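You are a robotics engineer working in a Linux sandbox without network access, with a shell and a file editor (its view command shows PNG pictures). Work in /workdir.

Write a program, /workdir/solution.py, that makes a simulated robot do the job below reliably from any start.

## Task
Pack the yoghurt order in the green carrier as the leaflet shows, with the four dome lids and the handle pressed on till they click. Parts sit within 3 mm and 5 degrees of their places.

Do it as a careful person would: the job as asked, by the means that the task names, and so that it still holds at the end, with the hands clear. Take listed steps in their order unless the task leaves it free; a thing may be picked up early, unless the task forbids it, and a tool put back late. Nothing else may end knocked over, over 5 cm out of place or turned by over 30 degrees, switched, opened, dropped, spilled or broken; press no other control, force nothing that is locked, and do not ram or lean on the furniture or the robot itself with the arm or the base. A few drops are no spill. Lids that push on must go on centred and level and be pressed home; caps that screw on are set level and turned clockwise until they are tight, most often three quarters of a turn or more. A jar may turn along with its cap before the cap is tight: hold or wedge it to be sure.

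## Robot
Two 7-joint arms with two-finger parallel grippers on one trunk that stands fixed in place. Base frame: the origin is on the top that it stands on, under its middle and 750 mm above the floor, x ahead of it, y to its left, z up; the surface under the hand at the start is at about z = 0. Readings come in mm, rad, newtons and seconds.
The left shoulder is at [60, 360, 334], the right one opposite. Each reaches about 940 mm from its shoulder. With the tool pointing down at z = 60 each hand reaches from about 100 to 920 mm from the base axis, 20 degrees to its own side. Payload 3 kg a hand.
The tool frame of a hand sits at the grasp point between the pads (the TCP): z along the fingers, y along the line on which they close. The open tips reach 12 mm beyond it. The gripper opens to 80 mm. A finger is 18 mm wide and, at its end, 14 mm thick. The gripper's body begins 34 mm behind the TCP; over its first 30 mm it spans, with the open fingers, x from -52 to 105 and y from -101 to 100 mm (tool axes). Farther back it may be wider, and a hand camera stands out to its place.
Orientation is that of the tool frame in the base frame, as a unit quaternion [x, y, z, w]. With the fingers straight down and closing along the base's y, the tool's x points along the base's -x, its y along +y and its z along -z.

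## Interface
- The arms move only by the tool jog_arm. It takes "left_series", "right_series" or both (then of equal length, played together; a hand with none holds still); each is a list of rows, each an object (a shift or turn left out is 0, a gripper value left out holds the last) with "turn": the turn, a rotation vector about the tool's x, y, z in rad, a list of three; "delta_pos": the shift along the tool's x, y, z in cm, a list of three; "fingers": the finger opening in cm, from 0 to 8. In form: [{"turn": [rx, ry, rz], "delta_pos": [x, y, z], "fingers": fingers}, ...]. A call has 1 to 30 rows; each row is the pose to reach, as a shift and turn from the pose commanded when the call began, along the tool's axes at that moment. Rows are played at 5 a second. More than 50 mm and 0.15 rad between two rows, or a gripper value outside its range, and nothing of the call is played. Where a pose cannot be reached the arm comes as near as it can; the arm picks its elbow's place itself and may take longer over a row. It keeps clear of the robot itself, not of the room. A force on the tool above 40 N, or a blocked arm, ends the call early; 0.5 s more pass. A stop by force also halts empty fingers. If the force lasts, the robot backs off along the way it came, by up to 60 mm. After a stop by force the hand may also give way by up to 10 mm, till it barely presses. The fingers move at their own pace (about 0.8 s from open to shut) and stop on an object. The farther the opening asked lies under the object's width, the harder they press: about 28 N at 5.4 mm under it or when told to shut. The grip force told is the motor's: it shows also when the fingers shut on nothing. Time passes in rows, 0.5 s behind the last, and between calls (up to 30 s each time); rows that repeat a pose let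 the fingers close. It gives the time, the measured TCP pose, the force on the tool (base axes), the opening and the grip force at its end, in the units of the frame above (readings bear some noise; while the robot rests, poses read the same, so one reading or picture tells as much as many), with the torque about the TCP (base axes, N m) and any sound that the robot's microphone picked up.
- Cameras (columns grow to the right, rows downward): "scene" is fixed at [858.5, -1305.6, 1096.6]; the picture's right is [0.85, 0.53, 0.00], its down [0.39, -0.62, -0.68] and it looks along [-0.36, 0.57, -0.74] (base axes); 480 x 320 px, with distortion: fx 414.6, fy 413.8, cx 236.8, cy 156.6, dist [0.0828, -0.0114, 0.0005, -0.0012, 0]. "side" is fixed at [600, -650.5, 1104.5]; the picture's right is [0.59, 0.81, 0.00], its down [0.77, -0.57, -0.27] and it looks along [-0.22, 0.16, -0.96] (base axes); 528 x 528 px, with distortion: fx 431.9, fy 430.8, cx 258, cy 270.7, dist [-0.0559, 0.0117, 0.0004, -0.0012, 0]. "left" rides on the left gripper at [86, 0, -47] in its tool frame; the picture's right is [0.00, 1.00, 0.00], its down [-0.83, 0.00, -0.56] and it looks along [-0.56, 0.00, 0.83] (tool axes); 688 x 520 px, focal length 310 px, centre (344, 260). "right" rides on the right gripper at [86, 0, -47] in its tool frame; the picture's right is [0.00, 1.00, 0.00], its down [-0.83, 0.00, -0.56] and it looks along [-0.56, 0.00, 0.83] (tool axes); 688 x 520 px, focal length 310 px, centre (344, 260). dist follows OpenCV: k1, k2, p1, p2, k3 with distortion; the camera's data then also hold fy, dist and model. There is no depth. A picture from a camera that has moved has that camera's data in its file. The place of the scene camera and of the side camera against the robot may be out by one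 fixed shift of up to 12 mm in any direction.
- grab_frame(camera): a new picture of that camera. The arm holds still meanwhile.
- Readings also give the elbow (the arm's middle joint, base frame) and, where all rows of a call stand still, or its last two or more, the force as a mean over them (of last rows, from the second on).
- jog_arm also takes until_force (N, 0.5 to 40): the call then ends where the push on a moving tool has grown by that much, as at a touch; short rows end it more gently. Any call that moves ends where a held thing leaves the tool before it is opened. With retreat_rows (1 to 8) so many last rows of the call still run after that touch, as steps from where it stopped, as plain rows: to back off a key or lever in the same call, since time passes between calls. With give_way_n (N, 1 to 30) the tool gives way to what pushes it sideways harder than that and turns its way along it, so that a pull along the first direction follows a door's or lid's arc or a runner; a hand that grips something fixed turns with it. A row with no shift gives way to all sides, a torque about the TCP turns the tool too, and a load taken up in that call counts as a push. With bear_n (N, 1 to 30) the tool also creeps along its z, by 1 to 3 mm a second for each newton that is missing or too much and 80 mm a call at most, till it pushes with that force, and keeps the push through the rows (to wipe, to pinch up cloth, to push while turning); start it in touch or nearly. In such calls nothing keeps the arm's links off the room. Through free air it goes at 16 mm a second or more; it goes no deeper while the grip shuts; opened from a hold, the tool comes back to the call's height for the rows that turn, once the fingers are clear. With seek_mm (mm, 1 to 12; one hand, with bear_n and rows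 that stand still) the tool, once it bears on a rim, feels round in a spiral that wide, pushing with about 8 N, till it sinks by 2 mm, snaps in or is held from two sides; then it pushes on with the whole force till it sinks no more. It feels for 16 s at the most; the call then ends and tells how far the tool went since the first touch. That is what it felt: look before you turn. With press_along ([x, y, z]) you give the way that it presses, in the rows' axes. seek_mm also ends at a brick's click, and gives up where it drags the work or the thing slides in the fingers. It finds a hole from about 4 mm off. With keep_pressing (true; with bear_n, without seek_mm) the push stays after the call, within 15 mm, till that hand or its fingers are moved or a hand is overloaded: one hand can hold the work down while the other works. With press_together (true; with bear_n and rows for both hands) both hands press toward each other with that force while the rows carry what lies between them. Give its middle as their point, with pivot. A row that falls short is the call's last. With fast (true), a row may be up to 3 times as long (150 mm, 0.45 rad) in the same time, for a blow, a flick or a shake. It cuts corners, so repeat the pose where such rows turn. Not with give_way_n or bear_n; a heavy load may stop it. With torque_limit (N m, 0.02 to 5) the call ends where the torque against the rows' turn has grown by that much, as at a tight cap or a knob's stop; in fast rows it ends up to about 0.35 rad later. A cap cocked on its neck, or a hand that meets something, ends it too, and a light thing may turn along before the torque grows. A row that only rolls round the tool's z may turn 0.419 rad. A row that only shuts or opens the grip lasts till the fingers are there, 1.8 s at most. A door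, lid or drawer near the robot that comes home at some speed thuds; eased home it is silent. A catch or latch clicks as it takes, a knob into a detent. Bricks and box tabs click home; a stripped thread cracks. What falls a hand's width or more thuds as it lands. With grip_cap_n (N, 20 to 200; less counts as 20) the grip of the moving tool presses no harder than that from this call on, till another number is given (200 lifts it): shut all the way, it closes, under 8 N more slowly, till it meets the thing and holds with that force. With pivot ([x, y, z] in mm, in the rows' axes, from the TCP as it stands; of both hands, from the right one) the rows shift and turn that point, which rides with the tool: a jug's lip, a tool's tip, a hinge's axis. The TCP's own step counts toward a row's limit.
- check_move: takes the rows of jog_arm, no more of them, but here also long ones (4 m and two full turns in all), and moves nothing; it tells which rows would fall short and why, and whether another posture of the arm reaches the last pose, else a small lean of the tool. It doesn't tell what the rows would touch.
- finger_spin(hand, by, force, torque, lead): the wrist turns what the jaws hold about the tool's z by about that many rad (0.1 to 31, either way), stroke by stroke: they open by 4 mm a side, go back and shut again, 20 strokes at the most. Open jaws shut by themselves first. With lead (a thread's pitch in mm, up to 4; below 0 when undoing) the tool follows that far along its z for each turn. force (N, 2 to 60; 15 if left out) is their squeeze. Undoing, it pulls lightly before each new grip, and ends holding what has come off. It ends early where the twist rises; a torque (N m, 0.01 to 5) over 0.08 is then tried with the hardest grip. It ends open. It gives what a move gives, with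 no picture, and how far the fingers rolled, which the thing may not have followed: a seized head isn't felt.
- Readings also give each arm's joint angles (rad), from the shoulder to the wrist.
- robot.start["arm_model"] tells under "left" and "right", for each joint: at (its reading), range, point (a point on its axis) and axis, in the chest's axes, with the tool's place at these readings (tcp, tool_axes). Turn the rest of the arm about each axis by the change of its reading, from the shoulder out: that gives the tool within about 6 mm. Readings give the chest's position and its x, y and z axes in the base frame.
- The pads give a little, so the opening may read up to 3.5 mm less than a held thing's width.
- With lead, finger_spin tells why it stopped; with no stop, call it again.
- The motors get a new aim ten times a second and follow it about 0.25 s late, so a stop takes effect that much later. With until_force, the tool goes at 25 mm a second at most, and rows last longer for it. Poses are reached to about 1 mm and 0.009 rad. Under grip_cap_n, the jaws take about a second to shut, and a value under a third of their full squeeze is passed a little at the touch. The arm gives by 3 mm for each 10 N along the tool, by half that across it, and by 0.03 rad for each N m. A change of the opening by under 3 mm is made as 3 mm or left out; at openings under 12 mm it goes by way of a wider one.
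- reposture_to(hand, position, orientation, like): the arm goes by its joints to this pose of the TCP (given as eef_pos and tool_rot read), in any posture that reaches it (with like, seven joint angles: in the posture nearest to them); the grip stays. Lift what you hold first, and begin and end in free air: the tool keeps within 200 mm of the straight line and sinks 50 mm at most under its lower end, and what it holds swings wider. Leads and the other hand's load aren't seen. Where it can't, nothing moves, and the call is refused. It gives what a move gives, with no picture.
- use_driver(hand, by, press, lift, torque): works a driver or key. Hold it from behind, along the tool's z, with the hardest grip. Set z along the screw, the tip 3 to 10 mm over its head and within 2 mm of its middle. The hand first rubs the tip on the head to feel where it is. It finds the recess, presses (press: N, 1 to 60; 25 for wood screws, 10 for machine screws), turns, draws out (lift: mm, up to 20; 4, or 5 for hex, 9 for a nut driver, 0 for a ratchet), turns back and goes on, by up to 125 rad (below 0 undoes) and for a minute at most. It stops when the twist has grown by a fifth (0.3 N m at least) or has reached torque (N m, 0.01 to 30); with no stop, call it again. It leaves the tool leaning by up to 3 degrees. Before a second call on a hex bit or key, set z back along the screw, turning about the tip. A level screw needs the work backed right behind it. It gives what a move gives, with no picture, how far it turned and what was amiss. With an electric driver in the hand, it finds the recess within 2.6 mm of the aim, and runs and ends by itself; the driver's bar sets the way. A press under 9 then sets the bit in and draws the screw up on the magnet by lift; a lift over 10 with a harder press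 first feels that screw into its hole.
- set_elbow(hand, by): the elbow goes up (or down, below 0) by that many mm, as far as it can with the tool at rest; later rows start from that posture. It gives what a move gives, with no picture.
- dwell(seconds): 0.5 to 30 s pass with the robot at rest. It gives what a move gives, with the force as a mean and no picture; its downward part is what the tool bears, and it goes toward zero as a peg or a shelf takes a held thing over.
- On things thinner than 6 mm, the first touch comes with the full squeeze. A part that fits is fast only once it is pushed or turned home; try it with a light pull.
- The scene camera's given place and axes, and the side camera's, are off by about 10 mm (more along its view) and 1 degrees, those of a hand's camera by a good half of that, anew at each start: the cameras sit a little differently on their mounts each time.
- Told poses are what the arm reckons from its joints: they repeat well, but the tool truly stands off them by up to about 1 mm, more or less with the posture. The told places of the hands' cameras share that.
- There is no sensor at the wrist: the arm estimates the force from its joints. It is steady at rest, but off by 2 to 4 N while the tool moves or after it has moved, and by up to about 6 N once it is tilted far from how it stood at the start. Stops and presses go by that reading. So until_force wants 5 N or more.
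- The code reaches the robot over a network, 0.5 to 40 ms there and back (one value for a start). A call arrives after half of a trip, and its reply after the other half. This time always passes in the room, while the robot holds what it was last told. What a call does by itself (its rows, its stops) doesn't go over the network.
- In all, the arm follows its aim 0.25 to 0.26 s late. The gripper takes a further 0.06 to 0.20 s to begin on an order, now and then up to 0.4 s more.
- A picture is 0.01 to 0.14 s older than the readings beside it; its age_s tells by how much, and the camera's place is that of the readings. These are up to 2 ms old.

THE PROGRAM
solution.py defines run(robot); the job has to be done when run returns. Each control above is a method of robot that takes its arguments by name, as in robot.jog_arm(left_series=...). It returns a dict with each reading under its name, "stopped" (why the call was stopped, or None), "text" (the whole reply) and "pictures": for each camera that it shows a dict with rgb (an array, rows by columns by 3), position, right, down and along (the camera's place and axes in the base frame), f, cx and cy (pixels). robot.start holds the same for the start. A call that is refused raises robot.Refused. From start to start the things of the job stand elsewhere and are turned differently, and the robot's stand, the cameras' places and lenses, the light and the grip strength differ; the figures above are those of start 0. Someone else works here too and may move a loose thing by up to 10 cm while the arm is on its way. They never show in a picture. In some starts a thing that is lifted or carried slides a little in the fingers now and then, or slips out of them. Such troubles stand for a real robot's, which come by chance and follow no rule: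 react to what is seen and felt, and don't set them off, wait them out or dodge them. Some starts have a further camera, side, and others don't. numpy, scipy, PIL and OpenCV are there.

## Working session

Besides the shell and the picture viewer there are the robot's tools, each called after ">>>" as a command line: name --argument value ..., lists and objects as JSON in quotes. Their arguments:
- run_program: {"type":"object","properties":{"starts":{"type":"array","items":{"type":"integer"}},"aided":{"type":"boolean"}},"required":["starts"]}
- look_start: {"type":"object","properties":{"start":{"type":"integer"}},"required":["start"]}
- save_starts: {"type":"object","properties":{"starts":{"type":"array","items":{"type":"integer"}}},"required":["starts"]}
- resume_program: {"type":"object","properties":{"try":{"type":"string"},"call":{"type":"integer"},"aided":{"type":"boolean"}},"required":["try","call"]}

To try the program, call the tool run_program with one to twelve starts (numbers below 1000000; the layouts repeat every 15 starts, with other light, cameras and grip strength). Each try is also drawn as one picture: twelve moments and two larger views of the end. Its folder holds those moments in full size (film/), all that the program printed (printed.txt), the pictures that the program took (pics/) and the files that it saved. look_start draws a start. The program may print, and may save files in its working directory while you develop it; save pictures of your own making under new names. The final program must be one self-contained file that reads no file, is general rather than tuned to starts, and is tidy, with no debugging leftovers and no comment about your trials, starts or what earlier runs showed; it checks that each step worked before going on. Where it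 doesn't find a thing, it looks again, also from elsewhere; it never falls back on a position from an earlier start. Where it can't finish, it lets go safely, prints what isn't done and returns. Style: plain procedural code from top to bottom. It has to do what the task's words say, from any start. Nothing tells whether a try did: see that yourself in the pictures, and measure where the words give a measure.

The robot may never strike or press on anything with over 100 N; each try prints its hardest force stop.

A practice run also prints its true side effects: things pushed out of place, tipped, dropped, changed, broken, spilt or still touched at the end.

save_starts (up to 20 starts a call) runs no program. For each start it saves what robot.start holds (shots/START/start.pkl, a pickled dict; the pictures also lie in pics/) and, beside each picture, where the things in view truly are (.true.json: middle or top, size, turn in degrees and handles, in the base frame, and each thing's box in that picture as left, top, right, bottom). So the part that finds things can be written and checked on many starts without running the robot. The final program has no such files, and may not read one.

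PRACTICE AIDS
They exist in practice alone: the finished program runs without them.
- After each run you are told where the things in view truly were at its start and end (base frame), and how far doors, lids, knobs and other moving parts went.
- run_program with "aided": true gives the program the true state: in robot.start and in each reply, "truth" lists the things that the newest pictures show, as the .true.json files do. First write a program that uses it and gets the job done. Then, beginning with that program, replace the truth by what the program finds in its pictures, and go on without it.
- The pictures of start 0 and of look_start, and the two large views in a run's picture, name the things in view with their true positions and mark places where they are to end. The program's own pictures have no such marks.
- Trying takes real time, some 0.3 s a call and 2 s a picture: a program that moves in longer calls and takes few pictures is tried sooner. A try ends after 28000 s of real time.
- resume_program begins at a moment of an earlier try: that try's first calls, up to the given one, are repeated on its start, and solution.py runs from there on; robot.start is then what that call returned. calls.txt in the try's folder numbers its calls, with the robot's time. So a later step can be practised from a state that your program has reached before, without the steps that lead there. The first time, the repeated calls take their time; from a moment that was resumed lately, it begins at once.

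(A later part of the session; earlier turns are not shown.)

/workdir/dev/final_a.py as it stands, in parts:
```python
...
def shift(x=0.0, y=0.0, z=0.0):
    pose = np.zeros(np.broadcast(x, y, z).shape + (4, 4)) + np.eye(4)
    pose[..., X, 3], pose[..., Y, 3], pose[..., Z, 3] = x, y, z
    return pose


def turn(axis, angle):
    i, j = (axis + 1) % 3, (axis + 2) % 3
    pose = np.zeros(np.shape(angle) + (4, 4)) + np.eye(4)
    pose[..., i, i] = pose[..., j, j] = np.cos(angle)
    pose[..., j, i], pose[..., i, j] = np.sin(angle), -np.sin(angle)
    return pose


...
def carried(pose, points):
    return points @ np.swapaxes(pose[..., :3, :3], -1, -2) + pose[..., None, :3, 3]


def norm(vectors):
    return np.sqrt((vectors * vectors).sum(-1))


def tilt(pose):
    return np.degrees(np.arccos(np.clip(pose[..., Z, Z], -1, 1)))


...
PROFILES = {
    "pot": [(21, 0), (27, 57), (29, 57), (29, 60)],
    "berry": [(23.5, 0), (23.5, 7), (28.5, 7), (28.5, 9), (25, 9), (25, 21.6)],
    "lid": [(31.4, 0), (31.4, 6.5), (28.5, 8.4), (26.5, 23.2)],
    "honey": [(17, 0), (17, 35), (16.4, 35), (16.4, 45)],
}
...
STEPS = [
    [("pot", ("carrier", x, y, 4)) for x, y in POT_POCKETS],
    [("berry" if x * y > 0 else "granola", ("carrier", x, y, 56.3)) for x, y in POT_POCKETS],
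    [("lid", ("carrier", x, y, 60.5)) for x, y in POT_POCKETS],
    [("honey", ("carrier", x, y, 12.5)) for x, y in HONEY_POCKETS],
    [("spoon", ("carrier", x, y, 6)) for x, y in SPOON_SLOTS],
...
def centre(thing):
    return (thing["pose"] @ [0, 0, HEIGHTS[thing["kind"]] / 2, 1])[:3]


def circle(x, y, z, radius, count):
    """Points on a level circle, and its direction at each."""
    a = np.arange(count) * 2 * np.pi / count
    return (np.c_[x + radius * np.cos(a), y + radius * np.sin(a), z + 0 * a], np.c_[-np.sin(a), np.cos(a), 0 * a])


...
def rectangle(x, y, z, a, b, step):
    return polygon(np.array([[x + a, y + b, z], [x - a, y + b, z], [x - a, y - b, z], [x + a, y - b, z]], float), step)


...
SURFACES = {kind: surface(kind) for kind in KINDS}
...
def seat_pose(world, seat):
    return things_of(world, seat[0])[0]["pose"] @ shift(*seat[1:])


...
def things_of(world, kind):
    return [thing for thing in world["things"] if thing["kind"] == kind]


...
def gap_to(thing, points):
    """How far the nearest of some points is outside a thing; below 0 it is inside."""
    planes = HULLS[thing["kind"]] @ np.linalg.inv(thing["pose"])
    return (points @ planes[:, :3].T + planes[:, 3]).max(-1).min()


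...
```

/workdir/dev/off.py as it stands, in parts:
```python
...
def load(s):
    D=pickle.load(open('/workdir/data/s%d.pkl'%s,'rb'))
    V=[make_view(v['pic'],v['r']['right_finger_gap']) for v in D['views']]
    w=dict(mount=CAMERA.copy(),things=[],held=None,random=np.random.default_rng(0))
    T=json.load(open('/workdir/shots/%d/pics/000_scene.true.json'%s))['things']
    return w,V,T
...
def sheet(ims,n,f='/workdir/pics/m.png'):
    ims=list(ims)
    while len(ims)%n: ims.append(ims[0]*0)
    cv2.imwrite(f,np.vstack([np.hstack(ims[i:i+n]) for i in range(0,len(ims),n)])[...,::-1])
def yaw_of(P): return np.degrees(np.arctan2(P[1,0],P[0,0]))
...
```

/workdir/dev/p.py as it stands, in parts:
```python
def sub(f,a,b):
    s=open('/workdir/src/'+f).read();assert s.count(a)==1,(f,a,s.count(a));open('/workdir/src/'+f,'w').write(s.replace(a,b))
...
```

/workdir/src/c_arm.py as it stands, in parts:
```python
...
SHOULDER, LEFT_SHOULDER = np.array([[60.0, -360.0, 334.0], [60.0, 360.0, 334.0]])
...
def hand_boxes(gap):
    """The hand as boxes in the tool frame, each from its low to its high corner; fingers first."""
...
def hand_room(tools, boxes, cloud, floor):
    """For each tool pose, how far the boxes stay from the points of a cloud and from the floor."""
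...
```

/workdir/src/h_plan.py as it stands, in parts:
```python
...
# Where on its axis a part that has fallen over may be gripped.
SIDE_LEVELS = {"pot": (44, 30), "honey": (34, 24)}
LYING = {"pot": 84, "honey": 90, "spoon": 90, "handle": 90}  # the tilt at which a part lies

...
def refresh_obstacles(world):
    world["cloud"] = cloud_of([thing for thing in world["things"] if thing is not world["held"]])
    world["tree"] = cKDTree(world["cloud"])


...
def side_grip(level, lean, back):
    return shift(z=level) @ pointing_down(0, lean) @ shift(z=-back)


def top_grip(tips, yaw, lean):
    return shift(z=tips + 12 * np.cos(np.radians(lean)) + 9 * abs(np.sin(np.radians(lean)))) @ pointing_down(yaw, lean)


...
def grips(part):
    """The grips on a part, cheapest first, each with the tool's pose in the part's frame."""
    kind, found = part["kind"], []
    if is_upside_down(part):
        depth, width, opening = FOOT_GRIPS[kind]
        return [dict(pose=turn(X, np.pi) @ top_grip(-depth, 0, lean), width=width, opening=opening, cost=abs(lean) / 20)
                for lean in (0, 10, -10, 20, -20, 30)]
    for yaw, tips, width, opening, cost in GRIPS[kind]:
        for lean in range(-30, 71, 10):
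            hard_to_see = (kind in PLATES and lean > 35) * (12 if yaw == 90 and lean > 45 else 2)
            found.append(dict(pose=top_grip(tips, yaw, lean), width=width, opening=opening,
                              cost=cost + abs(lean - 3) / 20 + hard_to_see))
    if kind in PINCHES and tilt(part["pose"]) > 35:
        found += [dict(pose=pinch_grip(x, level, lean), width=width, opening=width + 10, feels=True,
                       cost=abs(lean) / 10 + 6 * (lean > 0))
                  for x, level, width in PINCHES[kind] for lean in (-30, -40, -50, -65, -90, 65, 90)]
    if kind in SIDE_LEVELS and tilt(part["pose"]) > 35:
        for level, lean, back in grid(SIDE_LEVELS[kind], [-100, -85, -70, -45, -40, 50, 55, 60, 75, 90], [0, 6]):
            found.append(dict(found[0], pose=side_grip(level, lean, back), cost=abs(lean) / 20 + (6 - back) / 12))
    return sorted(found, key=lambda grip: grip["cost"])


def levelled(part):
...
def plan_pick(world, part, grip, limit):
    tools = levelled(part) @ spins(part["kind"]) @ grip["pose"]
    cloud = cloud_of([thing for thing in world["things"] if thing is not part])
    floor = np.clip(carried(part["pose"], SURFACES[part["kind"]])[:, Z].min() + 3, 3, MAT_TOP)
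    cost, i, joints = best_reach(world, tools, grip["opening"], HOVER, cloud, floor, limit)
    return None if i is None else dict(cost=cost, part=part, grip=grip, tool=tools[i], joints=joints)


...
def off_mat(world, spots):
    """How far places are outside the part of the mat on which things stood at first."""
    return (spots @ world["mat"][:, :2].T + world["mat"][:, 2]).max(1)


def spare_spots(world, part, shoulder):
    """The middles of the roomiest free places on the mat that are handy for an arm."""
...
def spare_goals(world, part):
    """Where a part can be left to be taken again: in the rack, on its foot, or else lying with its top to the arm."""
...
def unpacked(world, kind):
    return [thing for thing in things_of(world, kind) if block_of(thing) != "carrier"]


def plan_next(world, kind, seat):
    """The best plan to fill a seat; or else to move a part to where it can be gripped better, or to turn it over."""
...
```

```bash
cd /workdir; cat dev/t51.py | head -30; sed -n 40,80p dev/off.py; cat > dev/t81.py <<'EOF'
# plan the whole job offline on made-up layouts: t81.py first last
exec(open('dev/off.py').read())
L=pickle.load(open('data/layouts.pkl','rb'))
def made_up(seed):
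    r=np.random.default_rng(seed)
    while True:
        n=r.choice(sorted(L));w=pickle.load(open(L[n],'rb'))['state'];w['random']=np.random.default_rng(0)
        w['reading']={'right_joint angles':[0,0,0,2.2,0,1,0],'right_finger_gap':70};w['refused']=[];w['doubt']=0
        c=things_of(w,'carrier')[0];rack=things_of(w,'rack')[0];old=c['pose']
        home=rack['pose']@shift(-290,-80,0)
        c['pose']=shift(*r.uniform([-25,-50,0],[70,50,0]))@home@turn(Z,r.uniform(0,np.pi));c['pose'][2,3]=8
        P=carried(c['pose'],SURFACES['carrier'])
        if min(gap_to(t,P) for t in w['things'] if t['kind'] in('rack','leaflet'))<12 or off_mat(w,P[:,:2]).max()>45: continue
        ok=True
        for t in w['things']:
            if t['kind'] in PROFILES and gap_to(t,P)<12:
                s=spare_spots(w,t,SHOULDER)
                if not s: ok=False;break
                t['pose']=shift(*s[r.integers(len(s))],8)
        if ok: return n,w
def play(w):
    out=[]
    for step in STEPS:
        for kind,seat in sorted(step,key=lambda item:norm(seat_pose(w,item[1])[:2,3]-SHOULDER[:2])):
            for attempt in range(4):
                w['doubt']=attempt/2;refresh_obstacles(w);p=plan_next(w,kind,seat)
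                if p is None or 'place' not in p: continue
                t=p['part'];t['pose']=p['place']['pose'];t.pop('seat',None)
                if 'seat' in p['place']['goal']: t['seat']=p['place']['goal']['seat']
                if t.get('seat')==seat:
                    if p['cost']>12 or attempt: out.append('%s c%.0f a%d d%d'%(kind,p['cost'],attempt,p['place']['drop']))
                    break
            else:
                out.append('FAIL %s %s'%(kind,seat_pose(w,seat)[:2,3].round()))
                t=unpacked(w,kind)[0];t['pose']=seat_pose(w,seat);t['seat']=seat
    return out
if __name__=='__main__':
    for seed in range(int(sys.argv[1]),int(sys.argv[2])):
        t0=time.time();n,w=made_up(seed);c=things_of(w,'carrier')[0]['pose']
        print(seed,'L%d'%n,c[:2,3].round(),round(yaw_of(c))%180,play(w),'%.0fs'%(time.time()-t0),flush=True)
EOF
export OMP_NUM_THREADS=1; (timeout 560 python3 dev/t81.py 0 25 > /tmp/a.txt 2>&1 &  timeout 560 python3 dev/t81.py 25 50 > /tmp/b.txt 2>&1; wait); cat /tmp/a.txt /tmp/b.txt
```

```text
exec(open('dev/off.py').read())
rng=np.random.default_rng(0);R=[]
for run in sys.argv[1:]:
    for f in sorted(glob.glob(rundir(run)+'/v*.pkl'))[19::3]:
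        n=int(f[-7:-4]);w,v,T=rv(run,n)
        if w['held'] is None: continue
        c=things_of(w,'carrier')[0]
        if norm(v['tool'][:2,3]-c['pose'][:2,3])>130: continue
        t=fit(w,c,[v],small_spread(c));F=[]
        for d in (12,25,50,80):
            a=rng.uniform(0,6.3);M=shift(d*np.cos(a),d*np.sin(a),0)
            w2=dict(w,things=[dict(x,pose=M@x['pose']) if x is c or block_of(x)=='carrier' else x for x in w['things']])
            c2=things_of(w2,'carrier')[0];u=fit(w2,c2,[v],small_spread(c));F.append(u['score'] if norm(centre(u)-centre(t))>2 else 0)
        R.append([t['score'],t['points'],*F])
R=np.array(R);print(len(R),np.percentile(R,[0,5,25,50,75,95,100],0).round(2))
        for t in things_of(w,kind):
            tr=min(T,key=lambda a:norm(centre(t)-a['centre']));d=centre(t)-tr['centre']
            txt+=' %.2f'%t.get('score',0)+('(e%.1f z%.1f t%d/%d)'%(norm(d[:2]),d[2],tilt(t['pose']),tr['tilt']) if norm(d)<12 and tr['name']==NAME.get(kind) else '[%d,%d,%.0f t%d]'%(*centre(t),tilt(t['pose'])))
        out.append(txt+' MISSING'*missing(w,kind))
    return out
def rundir(run): return glob.glob('/workdir/runs/%03d_*'%run)[0] if isinstance(run,int) else '/workdir/runs/%03d_start%s'%(int(run.split(':')[0]),run.split(':')[1])
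def rv(run,n):
    d=pickle.load(open(rundir(run)+'/v%03d.pkl'%n,'rb'));d['pic']['rgb']=cv2.imdecode(d['pic']['rgb'],1)
    v=make_view(d['pic'],d['gap']);w=dict({'balance':np.ones(3),**d['state']},random=np.random.default_rng(0),doubt=0,refused=[],reading={'right_joint angles':d['q'],'right_finger_gap':d['gap'],'right_finger_force':17})
    if w['held'] is not None: w['held']['pose']=v['tool']@w.get('in_hand',w.get('grip'));v['held']=[dict(w['held'])]
    return w,v,d['truth']
def turned(*a): return ()
def truth(*a): return ''
Traceback (most recent call last):
  File "/workdir/dev/t81.py", line 40, in <module>
    print(seed,'L%d'%n,c[:2,3].round(),round(yaw_of(c))%180,play(w),'%.0fs'%(time.time()-t0),flush=True)
                                                            ~~~~^^^
  File "/workdir/dev/t81.py", line 35, in play
    t=unpacked(w,kind)[0];t['pose']=seat_pose(w,seat);t['seat']=seat
      ~~~~~~~~~~~~~~~~^^^
IndexError: list index out of range
Traceback (most recent call last):
  File "/workdir/dev/t81.py", line 40, in <module>
    print(seed,'L%d'%n,c[:2,3].round(),round(yaw_of(c))%180,play(w),'%.0fs'%(time.time()-t0),flush=True)
                                                            ~~~~^^^
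  File "/workdir/dev/t81.py", line 35, in play
    t=unpacked(w,kind)[0];t['pose']=seat_pose(w,seat);t['seat']=seat
      ~~~~~~~~~~~~~~~~^^^
IndexError: list index out of range
```

```bash
cd /workdir; python3 - <<'EOF'
import pickle,glob,numpy as np
seen={}
for d in sorted(glob.glob('/workdir/runs/031_*')+glob.glob('/workdir/runs/02[34]_*')+glob.glob('/workdir/runs/014_*'),reverse=True):
    n=int(d.split('start')[1])%15
    fs=sorted(glob.glob(d+'/v*.pkl'))
    if n in seen or len(fs)<60: continue
    for f in fs[15:]:
        s=pickle.load(open(f,'rb'))['state']
        if 'slots' in s and not any(t['kind']=='pot' and abs(t['pose'][2,2])<-1 for t in s['things']): break
    print(n,f,len(s['things']),s['held'])
    if len(s['things'])==22: seen[n]=f
pickle.dump(seen,open('/workdir/data/layouts.pkl','wb'));print(sorted(seen))
EOF
export OMP_NUM_THREADS=1; (timeout 540 python3 dev/t81.py 0 25 > /tmp/a.txt 2>&1 &  timeout 540 python3 dev/t81.py 25 50 > /tmp/b.txt 2>&1; wait); cat /tmp/a.txt /tmp/b.txt
```

```text
1 /workdir/runs/031_start211/v017.pkl 22 None
0 /workdir/runs/031_start210/v017.pkl 22 None
14 /workdir/runs/031_start209/v017.pkl 22 None
13 /workdir/runs/031_start208/v017.pkl 22 None
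12 /workdir/runs/031_start207/v017.pkl 22 None
11 /workdir/runs/031_start206/v017.pkl 22 None
10 /workdir/runs/031_start205/v017.pkl 22 None
9 /workdir/runs/031_start204/v017.pkl 22 None
8 /workdir/runs/031_start203/v017.pkl 22 None
7 /workdir/runs/031_start202/v017.pkl 22 None
6 /workdir/runs/031_start201/v017.pkl 22 None
5 /workdir/runs/031_start200/v017.pkl 22 None
3 /workdir/runs/024_start183/v017.pkl 22 None
2 /workdir/runs/023_start122/v017.pkl 22 None
4 /workdir/runs/023_start109/v017.pkl 22 None
[0, 1, 2, 3, 4, 5, 6, 7, 8, 9, 10, 11, 12, 13, 14]
0 L12 [ 371. -556.] 57 ['FAIL pot [ 433. -543.]'] 21s
1 L7 [ 425. -489.] 148 [] 30s
2 L12 [ 374. -478.] 18 [] 35s
3 L12 [ 368. -480.] 107 [] 34s
4 L10 [ 335. -409.] 20 ['honey c15 a1 d21', 'spoon c14 a0 d8'] 57s
5 L10 [ 364. -455.] 100 [] 34s
6 L6 [ 368. -516.] 88 [] 48s
7 L14 [ 355. -415.] 146 ['honey c14 a0 d21', 'handle c7 a2 d0'] 68s
8 L10 [ 381. -474.] 67 [] 33s
9 L6 [ 363. -493.] 39 [] 65s
10 L11 [ 357. -450.] 2 [] 57s
25 L7 [ 335. -482.] 92 [] 55s
26 L12 [ 368. -553.] 57 ['FAIL pot [ 430. -540.]'] 26s
27 L0 [ 375. -538.] 77 [] 28s
28 L9 [ 379. -423.] 99 ['pot c9 a1 d8', 'granola c14 a1 d0', 'spoon c16 a0 d8'] 56s
29 L14 [ 317. -440.] 115 ['spoon c22 a0 d16', 'handle c9 a2 d0'] 74s
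30 L1 [ 377. -551.] 55 ['pot c16 a2 d0'] 21s
31 L8 [ 291. -435.] 32 ['FAIL granola [ 353. -449.]', 'spoon c24 a2 d16'] 85s
32 L13 [ 347. -467.] 34 [] 61s
33 L13 [ 347. -414.] 16 ['honey c14 a0 d21'] 70s
34 L0 [ 428. -526.] 177 ['lid c15 a0 d0'] 37s
```

```bash
cd /workdir; cat > dev/t82.py <<'EOF'
import sys
src=open('dev/t81.py').read().split("if __name__")[0];exec(src)
def top(w,mark=None):
    im=np.full((620,900,3),255,np.uint8)
    f=lambda p:(int(0.8*(p[1]+1020)),int(0.8*(p[0]+60)))
    cv2.circle(im,f(SHOULDER),58,(0,0,0),2)
    for t in w['things']:
        P=carried(t['pose'],SURFACES[t['kind']])
        h=cv2.convexHull(np.array([f(p) for p in P]));cv2.polylines(im,[h],True,(255,0,0) if t is mark else (0,120,0) if 'seat' in t else (90,90,90),2)
        if 'seat' not in t: cv2.putText(im,t['kind'][:2],f(centre(t)),0,.4,(0,0,0))
    return im
ims=[]
for seed in map(int,sys.argv[1:]):
    n,w=made_up(seed);done=False
    for step in STEPS:
        for kind,seat in sorted(step,key=lambda item:norm(seat_pose(w,item[1])[:2,3]-SHOULDER[:2])):
            for attempt in range(7):
                w['doubt']=attempt/2;refresh_obstacles(w);p=plan_next(w,kind,seat)
                if p is None or 'place' not in p: continue
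                t=p['part'];t['pose']=p['place']['pose'];t.pop('seat',None)
                if 'seat' in p['place']['goal']: t['seat']=p['place']['goal']['seat']
                if t.get('seat')==seat: break
            else:
                t=unpacked(w,kind)[0];print(seed,kind,centre(t),tilt(t['pose']),'spare',len(spare_goals(w,t)))
                print([(round(g['cost'],1),(lambda p:p and round(p['cost'],1))(plan_pick(w,t,g,60))) for g in grips(t)])
                ims.append(top(w,t));done=True;break
        if done: break
    else: print(seed,'ok with 7 attempts')
sheet([cv2.resize(i,None,fx=.75,fy=.75,interpolation=cv2.INTER_AREA) for i in ims],2)
EOF
OMP_NUM_THREADS=1 python3 dev/t82.py 0 26 31
```

```text
0 ok with 7 attempts
26 ok with 7 attempts
31 granola [ 216.  -316.    18.8] 0.0 spare 3
[(0.1, None), (0.3, None), (0.7, None), (0.8, None), (1.1, None), (1.4, None), (1.6, None), (1.9, None), (2.4, None), (2.9, None), (3.4, None)]
```

View /workdir/pics/m.png

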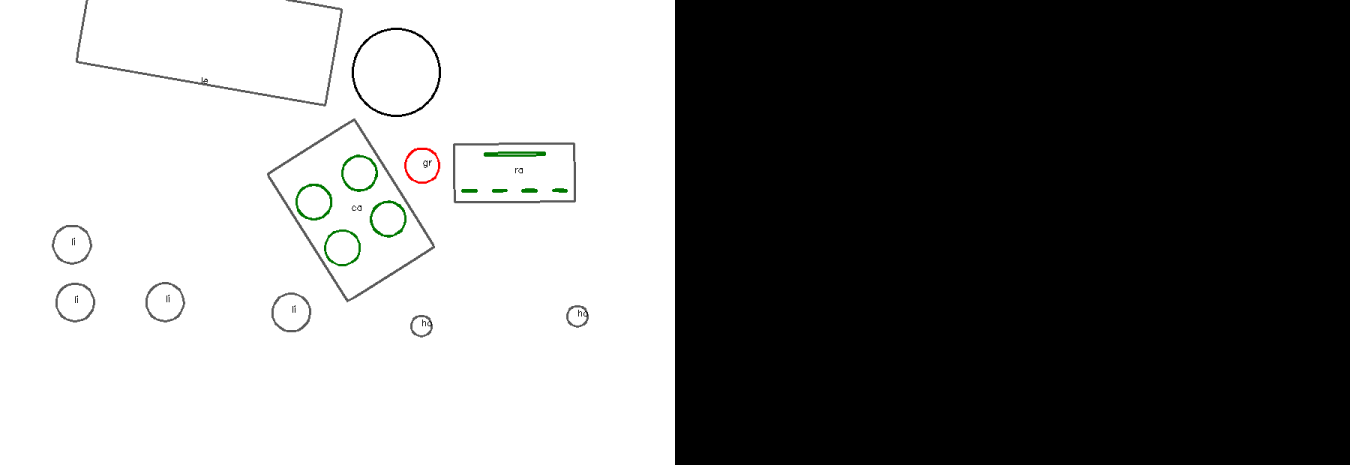

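```bash
cd /workdir; cat > dev/t83.py <<'EOF'
# where can a pot be taken from: t83.py layout mode
import sys
src=open('dev/t81.py').read().split("if __name__")[0];exec(src)
n=int(sys.argv[1]);mode=sys.argv[2];kind=sys.argv[3] if len(sys.argv)>3 else 'pot'
w=pickle.load(open(L[n],'rb'))['state'];w['random']=np.random.default_rng(0);r=np.random.default_rng(1)
w['reading']={'right_joint angles':[0,0,0,2.2,0,1,0],'right_finger_gap':70};w['refused']=[]
pots=things_of(w,'pot')
for t,(k,seat) in zip(pots,sorted(STEPS[0],key=lambda item:norm(seat_pose(w,item[1])[:2,3]-SHOULDER[:2]))): t['pose']=seat_pose(w,seat);t['seat']=seat
t=pots[3];t.pop('seat')
print('L',n,mode,[ (k,things_of(w,k)[0]['pose'][:2,3].round(),round(yaw_of(things_of(w,k)[0]['pose']))) for k in('carrier','leaflet')])
ys=range(-860,-399,40);print('    ',*['%4d'%y for y in ys])
for x in range(100,221,30):
    row=[]
    for y in ys:
        z=8 if off_mat(w,np.array([[x,y]]))[0]<15 else 0
        t['pose']=shift(x,y,z) if mode=='stand' else shift(x,y,z+25)@turn(Z,r.uniform(0,6.28))@turn(Y,np.radians(83))@shift(z=-30)
        P=carried(t['pose'],SURFACES['pot'])
        if min(gap_to(o,P) for o in w['things'] if o is not t)<4 or norm(P[:,:2]-SHOULDER[:2]).min()<85: row.append('   .');continue
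        for d in (0,1.5,3):
            w['doubt']=d;refresh_obstacles(w);p=plan_next(w,'pot',seat)
            if p: break
        row.append('   X' if not p else '%3.0f%s'%(p['cost'],'*' if d else ' '))
    print('%4d'%x,*row,flush=True)
EOF
export OMP_NUM_THREADS=1; ( (for n in 12 8 3; do timeout 190 python3 dev/t83.py $n stand; done) > /tmp/a.txt 2>&1 &  (timeout 570 python3 dev/t83.py 12 lie) > /tmp/b.txt 2>&1; wait); cat /tmp/a.txt /tmp/b.txt
```

```text
L 12 stand [('carrier', array([ 370., -510.]), 90), ('leaflet', array([ 176., -814.]), 5)]
     -860 -820 -780 -740 -700 -660 -620 -580 -540 -500 -460 -420
 100    .    .    .    .    .    .    .    .  15*    X    .    .
 130    .    .    .    .    .    .    .    .  10    8     X    .
 160    .    .    .    .    .    .    .    .   4    5    9*    X
 190    .    .    .    .    .   2    2    3    3    6    6    8*
 220   1    1    1    1    1    1    1    2    4    6   10   10*
L 8 stand [('carrier', array([ 309., -452.]), 90), ('leaflet', array([  79., -685.]), -10)]
     -860 -820 -780 -740 -700 -660 -620 -580 -540 -500 -460 -420
 100   2    2    2    2     .    .    .    .    .    .    .    .
 130   1    2    1    2    2    2    2    3     .    .    .    .
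 160   1    1    1    2    2    1    2    3    3     X    X    X
 190   1    1    1    1    2    2    2    4    7   19     X    X
 220   1    1    1    1    2    2    2     .    .    .    .    .
L 3 stand [('carrier', array([ 316., -489.]), 176), ('leaflet', array([ 100., -739.]), 6)]
     -860 -820 -780 -740 -700 -660 -620 -580 -540 -500 -460 -420
 100    .    .    .    .    .    .    .    .    .  13*    .    .
 130    .    .   2    2    2    2    3    4    9     X    X    .
 160   1    1    1    1    1    1    2    3     .  11     X    X
 190   1    1    1    1    1    1    2     .    .    .    .    .
 220   1    1    1    1    1    1    1     .    .    .    .    .
L 12 lie [('carrier', array([ 370., -510.]), 90), ('leaflet', array([ 176., -814.]), 5)]
     -860 -820 -780 -740 -700 -660 -620 -580 -540 -500 -460 -420
 100    .    .    .    .    .    .    .    .    X    X    .    .
 130    .    .    .    .    .    .    .    .  30   33*    .    .
 160    .    .    .    .    .    .    .    .  33*  18     X    .
 190    .    .    .    .    .    .    .  31     X  41*    X    X
 220   3    5   20    5    6    3   22   23   11    9   35   38 
```

```bash
cd /workdir; cat > dev/t84.py <<'EOF'
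import sys
src=open('dev/t81.py').read().split("if __name__")[0];exec(src)
n=int(sys.argv[1]);cells=eval(sys.argv[2])
w=pickle.load(open(L[n],'rb'))['state'];w['random']=np.random.default_rng(0)
w['reading']={'right_joint angles':[0,0,0,2.2,0,1,0],'right_finger_gap':70};w['refused']=[]
pots=things_of(w,'pot');t=pots[3]
for full in (1,0):
    for i,(p,(k,seat)) in enumerate(zip(pots[:3],sorted(STEPS[0],key=lambda item:norm(seat_pose(w,item[1])[:2,3]-SHOULDER[:2])))): p['pose']=seat_pose(w,seat) if full else shift(350,-750-70*i,8)
    for x,y in cells:
        t['pose']=shift(x,y,8 if off_mat(w,np.array([[x,y]]))[0]<15 else 0);o=[]
        w['doubt']=3;refresh_obstacles(w)
        for tips in (35,45):
            for lean in (-60,-45,-30,0,30,45,55,65,74):
                g=dict(pose=top_grip(tips,0,lean),width=54,opening=70,cost=0)
                p=plan_pick(w,t,g,60)
                if p: o.append('t%d l%d c%.0f'%(tips,lean,p['cost']))
        print('L',n,'full' if full else 'empty',x,y,o,flush=True)
EOF
export OMP_NUM_THREADS=1; (python3 dev/t84.py 12 '[(100,-500),(130,-460),(160,-420),(160,-460)]' > /tmp/a.txt; python3 dev/t84.py 3 '[(130,-500),(130,-460),(160,-460),(160,-420)]' >> /tmp/a.txt) & python3 dev/t84.py 8 '[(160,-500),(160,-460),(160,-420),(190,-460),(190,-420)]' > /tmp/b.txt; wait; cat /tmp/a.txt /tmp/b.txt
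```

```text
L 12 full 100 -500 []
L 12 full 130 -460 []
L 12 full 160 -420 []
L 12 full 160 -460 ['t35 l55 c4', 't35 l65 c5', 't35 l74 c9', 't45 l55 c4', 't45 l65 c3', 't45 l74 c4']
L 12 empty 100 -500 []
L 12 empty 130 -460 []
L 12 empty 160 -420 []
L 12 empty 160 -460 ['t35 l55 c4', 't35 l65 c4', 't35 l74 c7', 't45 l55 c5', 't45 l65 c3', 't45 l74 c4']
L 3 full 130 -500 ['t35 l45 c11', 't45 l45 c5']
L 3 full 130 -460 []
L 3 full 160 -460 []
L 3 full 160 -420 []
L 3 empty 130 -500 ['t35 l45 c9', 't45 l-45 c12', 't45 l45 c7', 't45 l55 c5']
L 3 empty 130 -460 []
L 3 empty 160 -460 ['t45 l55 c10', 't45 l65 c6']
L 3 empty 160 -420 []
L 8 full 160 -500 ['t45 l-45 c7', 't45 l45 c7']
L 8 full 160 -460 []
L 8 full 160 -420 []
L 8 full 190 -460 ['t45 l45 c10']
L 8 full 190 -420 []
L 8 empty 160 -500 ['t35 l-45 c5', 't35 l45 c3', 't35 l55 c1', 't35 l65 c6', 't45 l-45 c5', 't45 l45 c4', 't45 l55 c4', 't45 l65 c2', 't45 l74 c6']
L 8 empty 160 -460 ['t35 l55 c5', 't45 l55 c5', 't45 l65 c4']
L 8 empty 160 -420 []
L 8 empty 190 -460 ['t35 l45 c7', 't35 l55 c9', 't45 l45 c5', 't45 l55 c2', 't45 l65 c4', 't45 l74 c4']
L 8 empty 190 -420 ['t45 l55 c6']
```

```bash
cd /workdir; cat > dev/t85.py <<'EOF'
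import sys
src=open('dev/t81.py').read().split("if __name__")[0];exec(src)
ims=[]
for n in sorted(L):
    w=pickle.load(open(L[n],'rb'))['state'];im=np.full((330,460,3),255,np.uint8)
    f=lambda p:(int(0.42*(p[1]+1020)),int(0.42*(p[0]+90)))
    cv2.circle(im,f(SHOULDER),30,(0,0,0),1);cv2.circle(im,f(SHOULDER),63,(255,150,150),1)
    for t in w['things']:
        P=carried(t['pose'],SURFACES[t['kind']])
        col=dict(pot=(0,0,255),berry=(200,0,200),granola=(140,80,0),honey=(240,170,0),lid=(120,120,120)).get(t['kind'],(0,120,0))
        cv2.polylines(im,[cv2.convexHull(np.array([f(p) for p in P]))],True,col,2 if tilt(t['pose'])>5 else 1)
    H=things_of(w,'rack')[0]['pose']
    if H[1,0]<0: H=H@turn(Z,np.pi)
    cv2.polylines(im,[np.array([f(p) for p in carried(H,np.array([[140,40,0],[140,-290,0],[-750,-290,0],[-750,40,0.]]))])],True,(200,200,200),1)
    cv2.putText(im,str(n),(420,20),0,.6,(0,0,0));cv2.rectangle(im,(0,0),(459,329),(0,0,0));ims.append(im)
sheet(ims,3)
EOF
python3 dev/t85.py
```

```text
(no output)
```

View /workdir/pics/m.png

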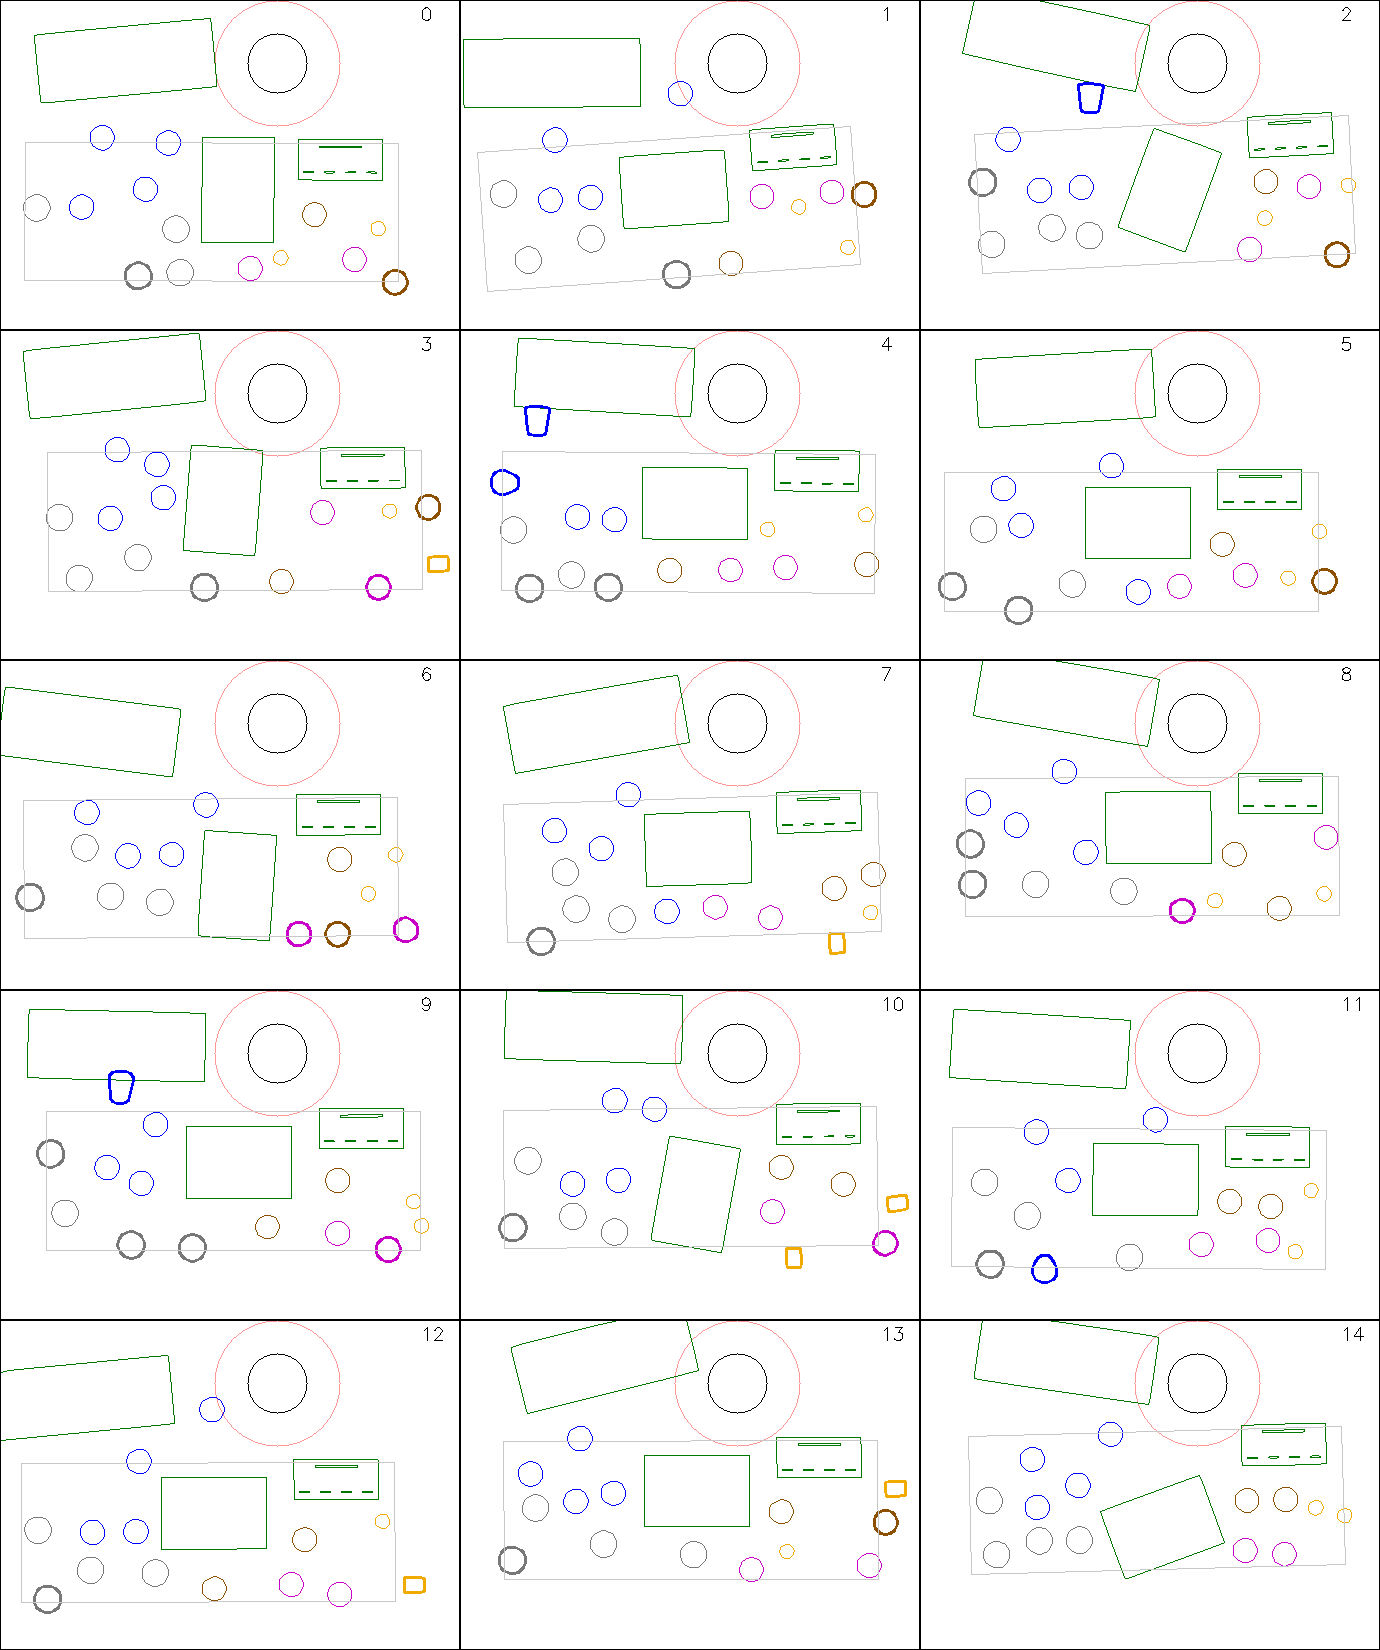

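```bash
cd /workdir; cat > dev/t86.py <<'EOF'
# a pot behind the mat near the arm's foot; plans the pot step: t86.py first last
import sys
src=open('dev/t81.py').read().split("if __name__")[0];exec(src)
def rear(seed):
    r=np.random.default_rng(seed);lying=seed%2
    while True:
        n=r.choice(sorted(L));w=pickle.load(open(L[n],'rb'))['state'];w['random']=np.random.default_rng(0)
        w['reading']={'right_joint angles':[0,0,0,2.2,0,1,0],'right_finger_gap':70};w['refused']=[];w['doubt']=0
        t=min(things_of(w,'pot'),key=lambda t:centre(t)[0]);edge=things_of(w,'rack')[0]['pose'][0,3]-65
        y=r.uniform(-640,-400)
        if lying: t['pose']=shift(edge-r.uniform(15,45),y,25)@turn(Z,np.pi+r.normal(0,.35))@turn(Y,np.radians(83))@shift(z=-30)
        else:
            x=r.uniform(110,edge+40)
            if edge-22<x<edge+5: continue
            t['pose']=shift(x,y,8*(x>edge))
        P=carried(t['pose'],SURFACES['pot'])
        c=min(gap_to(o,P)-(0 if lying and o['kind']=='leaflet' else 25) for o in w['things'] if o is not t)
        if c>0 and norm(P[:,:2]-SHOULDER[:2]).min()>(80 if lying else 100) and norm(centre(t)[:2]-SHOULDER[:2])<240: return n,w,t
def pots(w):
    out=[]
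    for kind,seat in sorted(STEPS[0],key=lambda item:norm(seat_pose(w,item[1])[:2,3]-SHOULDER[:2])):
        for attempt in range(7):
            w['doubt']=attempt/2;refresh_obstacles(w);p=plan_next(w,kind,seat)
            if p is None or 'place' not in p: continue
            t=p['part'];z=p['grip']['pose'][:3,2]
            if t is w['it']: out.append('a%d c%.0f l%.0f z%.0f %s'%(attempt,p['cost'],np.degrees(np.arctan2(-z[0],-z[2])),p['grip']['pose'][2,3],'seat' if p['place']['goal'].get('seat')==seat else 'spare t%.0f'%tilt(p['place']['pose'])))
            t['pose']=p['place']['pose']
            if p['place']['goal'].get('seat')==seat: t['seat']=seat;break
        else: return out+['FAIL']
    return out
if __name__=='__main__':
  for seed in eval(sys.argv[1]):
    t0=time.time();n,w,t=rear(seed);w['it']=t;c=centre(t)
    print(seed,'L%d'%n,'lie' if seed%2 else 'std',c[:2].round(),'r%.0f'%norm(c[:2]-SHOULDER[:2]),pots(w),'%.0fs'%(time.time()-t0),flush=True)
EOF
export OMP_NUM_THREADS=1; (timeout 570 python3 dev/t86.py 'range(0,60,2)' > /tmp/a.txt 2>&1 &  timeout 570 python3 dev/t86.py 'range(1,60,2)' > /tmp/b.txt 2>&1; wait); cat /tmp/a.txt /tmp/b.txt
```

```text
0 L12 std [ 194. -433.] r152 ['a2 c8 l50 z50 seat'] 9s
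2 L6 std [ 173. -433.] r134 ['a5 c9 l60 z49 seat'] 10s
4 L5 std [ 194. -431.] r152 ['a2 c8 l50 z50 seat'] 10s
6 L9 std [ 123. -477.] r133 ['FAIL'] 21s
8 L13 std [ 112. -572.] r218 ['a0 c3 l50 z50 seat'] 16s
10 L2 std [ 203. -538.] r228 ['a0 c2 l40 z50 seat'] 12s
12 L10 std [ 197. -413.] r147 ['a1 c12 l60 z49 seat'] 10s
14 L2 std [ 178. -553.] r227 ['a0 c2 l40 z50 seat'] 13s
16 L6 std [ 232. -430.] r186 ['a0 c4 l50 z50 seat'] 4s
18 L13 std [ 139. -468.] r133 ['a6 c16 l60 z49 seat'] 22s
20 L13 std [ 122. -529.] r180 ['a0 c4 l50 z50 seat'] 17s
22 L5 std [ 181. -483.] r173 ['a0 c6 l50 z50 seat'] 10s
24 L5 std [ 199. -543.] r230 ['a0 c4 l30 z50 seat'] 11s
26 L7 std [ 220. -469.] r194 ['a0 c18 l-10 z48 seat'] 12s
28 L13 std [ 125. -559.] r209 ['a0 c3 l50 z50 seat'] 17s
30 L12 std [ 156. -478.] r152 ['a0 c9 l60 z49 seat'] 7s
32 L13 std [ 148. -503.] r168 ['a0 c7 l50 z50 seat'] 15s
34 L14 std [ 176. -547.] r220 ['a0 c2 l40 z50 seat'] 7s
36 L2 std [ 176. -543.] r217 ['a0 c3 l40 z50 seat'] 12s
38 L12 std [ 154. -500.] r169 ['a0 c6 l50 z50 seat'] 6s
40 L1 std [ 153. -526.] r190 ['a0 c6 l50 z50 seat'] 9s
42 L1 std [ 218. -535.] r236 ['a0 c5 l30 z50 seat'] 10s
44 L6 std [ 239. -449.] r200 ['a0 c3 l50 z50 seat'] 4s
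46 L12 std [ 230. -489.] r213 ['a0 c7 l40 z50 seat'] 8s
48 L12 std [ 192. -498.] r191 ['a0 c6 l40 z50 seat'] 7s
50 L11 std [ 192. -440.] r154 ['a1 c10 l50 z50 seat'] 10s
52 L7 std [ 166. -523.] r194 ['a0 c4 l50 z50 seat'] 12s
54 L9 std [ 124. -480.] r136 ['FAIL'] 22s
56 L1 std [ 220. -498.] r211 ['a0 c8 l40 z50 seat'] 12s
58 L14 std [ 172. -460.] r150 ['a0 c6 l60 z49 seat'] 7s
1 L7 lie [ 187. -412.] r137 ['FAIL'] 12s
3 L11 lie [ 195. -473.] r176 ['FAIL'] 14s
5 L13 lie [ 155. -478.] r151 ['FAIL'] 20s
7 L7 lie [ 177. -449.] r147 ['FAIL'] 12s
9 L13 lie [ 130. -468.] r129 ['FAIL'] 19s
11 L1 lie [ 161. -517.] r187 ['a4 c42 l-100 z29 spare t84', 'a5 c7 l60 z47 seat'] 14s
13 L11 lie [ 174. -422.] r130 ['FAIL'] 13s
15 L13 lie [ 147. -444.] r121 ['FAIL'] 19s
17 L9 lie [ 160. -463.] r144 ['FAIL'] 20s
19 L6 lie [ 177. -565.] r236 ['FAIL'] 9s
21 L11 lie [ 175. -489.] r172 ['a4 c38 l-85 z31 spare t84', 'a5 c6 l60 z47 seat'] 15s
23 L10 lie [ 124. -483.] r139 ['FAIL'] 14s
25 L11 lie [ 193. -420.] r146 ['FAIL'] 13s
27 L13 lie [ 129. -570.] r221 ['a0 c32 l-85 z30 spare t84', 'a1 c4 l50 z50 seat'] 16s
29 L5 lie [ 181. -492.] r179 ['a0 c33 l-85 z31 spare t84', 'a1 c7 l60 z47 seat'] 9s
31 L13 lie [ 156. -477.] r152 ['FAIL'] 19s
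33 L13 lie [ 130. -504.] r160 ['FAIL'] 20s
35 L1 lie [ 153. -530.] r194 ['FAIL'] 14s
37 L2 lie [ 150. -481.] r151 ['FAIL'] 16s
39 L7 lie [ 167. -501.] r177 ['FAIL'] 13s
41 L9 lie [ 156. -456.] r136 ['FAIL'] 20s
43 L9 lie [ 153. -499.] r168 ['FAIL'] 20s
45 L13 lie [ 134. -513.] r170 ['FAIL'] 20s
47 L1 lie [ 167. -459.] r146 ['a4 c41 l-100 z30 spare t84', 'a5 c10 l60 z47 seat'] 13s
49 L5 lie [ 210. -483.] r194 ['a0 c38 l-85 z45 spare t84', 'a1 c7 l60 z47 seat'] 9s
51 L5 lie [ 196. -539.] r224 ['a0 c32 l90 z30 spare t84', 'a1 c8 l60 z47 seat'] 10s
53 L11 lie [ 194. -467.] r172 ['a6 c38 l-85 z45 spare t84', 'FAIL'] 14s
55 L12 lie [ 187. -522.] r206 ['FAIL'] 13s
57 L6 lie [ 180. -410.] r130 ['FAIL'] 8s
59 L11 lie [ 201. -442.] r163 ['FAIL'] 13s
```

```bash
cd /workdir; cp -r src /tmp/src_a; cat > /tmp/c.py <<'EOF'
exec(open('dev/off.py').read())
for kind,levels in (('pot',(18,24,30)),('honey',(18,24))):
    for level in levels:
        print(kind,level,[(lean,round(float(hand_room(side_grip(level,lean,b),hand_boxes(80)[6:],SURFACES[kind],-99)),1)) for lean in (85,100,115,130,145,160,-115,-130,-145) for b in (6,)])
EOF
python3 /tmp/c.py; cat > /tmp/e.py <<'EOF'
exec(open('/workdir/dev/p.py').read())
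sub('h_plan.py','''SIDE_LEVELS = {"pot": (44, 30), "honey": (34, 24)}
''','''SIDE_LEVELS = {"pot": (44, 30), "honey": (34, 24)}
''')
sub('h_plan.py','''            found.append(dict(found[0], pose=side_grip(level, lean, back), cost=abs(lean) / 20 + (6 - back) / 12))
''','''            found.append(dict(found[0], pose=side_grip(level, lean, back), cost=abs(lean) / 20 + (6 - back) / 12))
        found += [dict(found[0], pose=side_grip(24, side * lean, 6), cost=lean / 15)
                  for side in (1, -1) for lean in range(110, 161, 10)]
''')
EOF
python3 /tmp/e.py; export OMP_NUM_THREADS=1; (timeout 570 python3 dev/t86.py 'range(1,30,2)' > /tmp/a.txt 2>&1 &  timeout 570 python3 dev/t86.py 'range(31,60,2)' > /tmp/b.txt 2>&1; wait); cat /tmp/a.txt /tmp/b.txt
```

```text
pot 18 [(85, 13.0), (100, 16.2), (115, 13.4), (130, 5.1), (145, -4.3), (160, -5.4), (-115, -26.0), (-130, -35.6), (-145, -34.7)]
pot 24 [(85, 11.7), (100, 15.2), (115, 10.8), (130, 8.5), (145, 1.7), (160, 0.6), (-115, -20.0), (-130, -29.6), (-145, -28.7)]
pot 30 [(85, 9.1), (100, 14.6), (115, 8.3), (130, 4.6), (145, 3.4), (160, 4.6), (-115, -14.0), (-130, -23.6), (-145, -22.7)]
honey 18 [(85, 21.6), (100, 20.1), (115, 17.0), (130, 5.1), (145, -4.3), (160, -5.4), (-115, -26.0), (-130, -35.6), (-145, -34.7)]
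honey 24 [(85, 21.8), (100, 19.1), (115, 14.4), (130, 11.1), (145, 1.7), (160, 0.6), (-115, -20.0), (-130, -29.6), (-145, -28.7)]
1 L7 lie [ 187. -412.] r137 ['FAIL'] 12s
3 L11 lie [ 195. -473.] r176 ['FAIL'] 14s
5 L13 lie [ 155. -478.] r151 ['FAIL'] 20s
7 L7 lie [ 177. -449.] r147 ['FAIL'] 13s
9 L13 lie [ 130. -468.] r129 ['FAIL'] 20s
11 L1 lie [ 161. -517.] r187 ['a4 c42 l-100 z29 spare t84', 'a5 c7 l60 z47 seat'] 15s
13 L11 lie [ 174. -422.] r130 ['FAIL'] 13s
15 L13 lie [ 147. -444.] r121 ['FAIL'] 19s
17 L9 lie [ 160. -463.] r144 ['FAIL'] 19s
19 L6 lie [ 177. -565.] r236 ['a0 c28 l130 z20 spare t84', 'a1 c6 l60 z47 seat'] 5s
21 L11 lie [ 175. -489.] r172 ['a0 c33 l120 z21 spare t84', 'a1 c10 l60 z47 seat'] 10s
23 L10 lie [ 124. -483.] r139 ['FAIL'] 13s
25 L11 lie [ 193. -420.] r146 ['FAIL'] 13s
27 L13 lie [ 129. -570.] r221 ['a0 c29 l120 z21 spare t84', 'a1 c6 l60 z47 seat'] 18s
29 L5 lie [ 181. -492.] r179 ['a0 c33 l-85 z31 spare t84', 'a1 c7 l60 z47 seat'] 9s
31 L13 lie [ 156. -477.] r152 ['FAIL'] 19s
33 L13 lie [ 130. -504.] r160 ['FAIL'] 20s
35 L1 lie [ 153. -530.] r194 ['a6 c41 l110 z22 spare t84', 'FAIL'] 15s
37 L2 lie [ 150. -481.] r151 ['FAIL'] 17s
39 L7 lie [ 167. -501.] r177 ['FAIL'] 14s
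41 L9 lie [ 156. -456.] r136 ['FAIL'] 19s
43 L9 lie [ 153. -499.] r168 ['FAIL'] 19s
45 L13 lie [ 134. -513.] r170 ['FAIL'] 20s
47 L1 lie [ 167. -459.] r146 ['a4 c41 l-100 z30 spare t84', 'a5 c10 l60 z47 seat'] 14s
49 L5 lie [ 210. -483.] r194 ['a0 c38 l-85 z45 spare t84', 'a1 c7 l60 z47 seat'] 9s
51 L5 lie [ 196. -539.] r224 ['a0 c31 l110 z22 spare t84', 'a1 c8 l60 z47 seat'] 11s
53 L11 lie [ 194. -467.] r172 ['a6 c38 l-85 z45 spare t84', 'FAIL'] 14s
55 L12 lie [ 187. -522.] r206 ['a5 c40 l110 z22 spare t84', 'a6 c8 l60 z47 seat'] 14s
57 L6 lie [ 180. -410.] r130 ['FAIL'] 8s
59 L11 lie [ 201. -442.] r163 ['FAIL'] 13s
```

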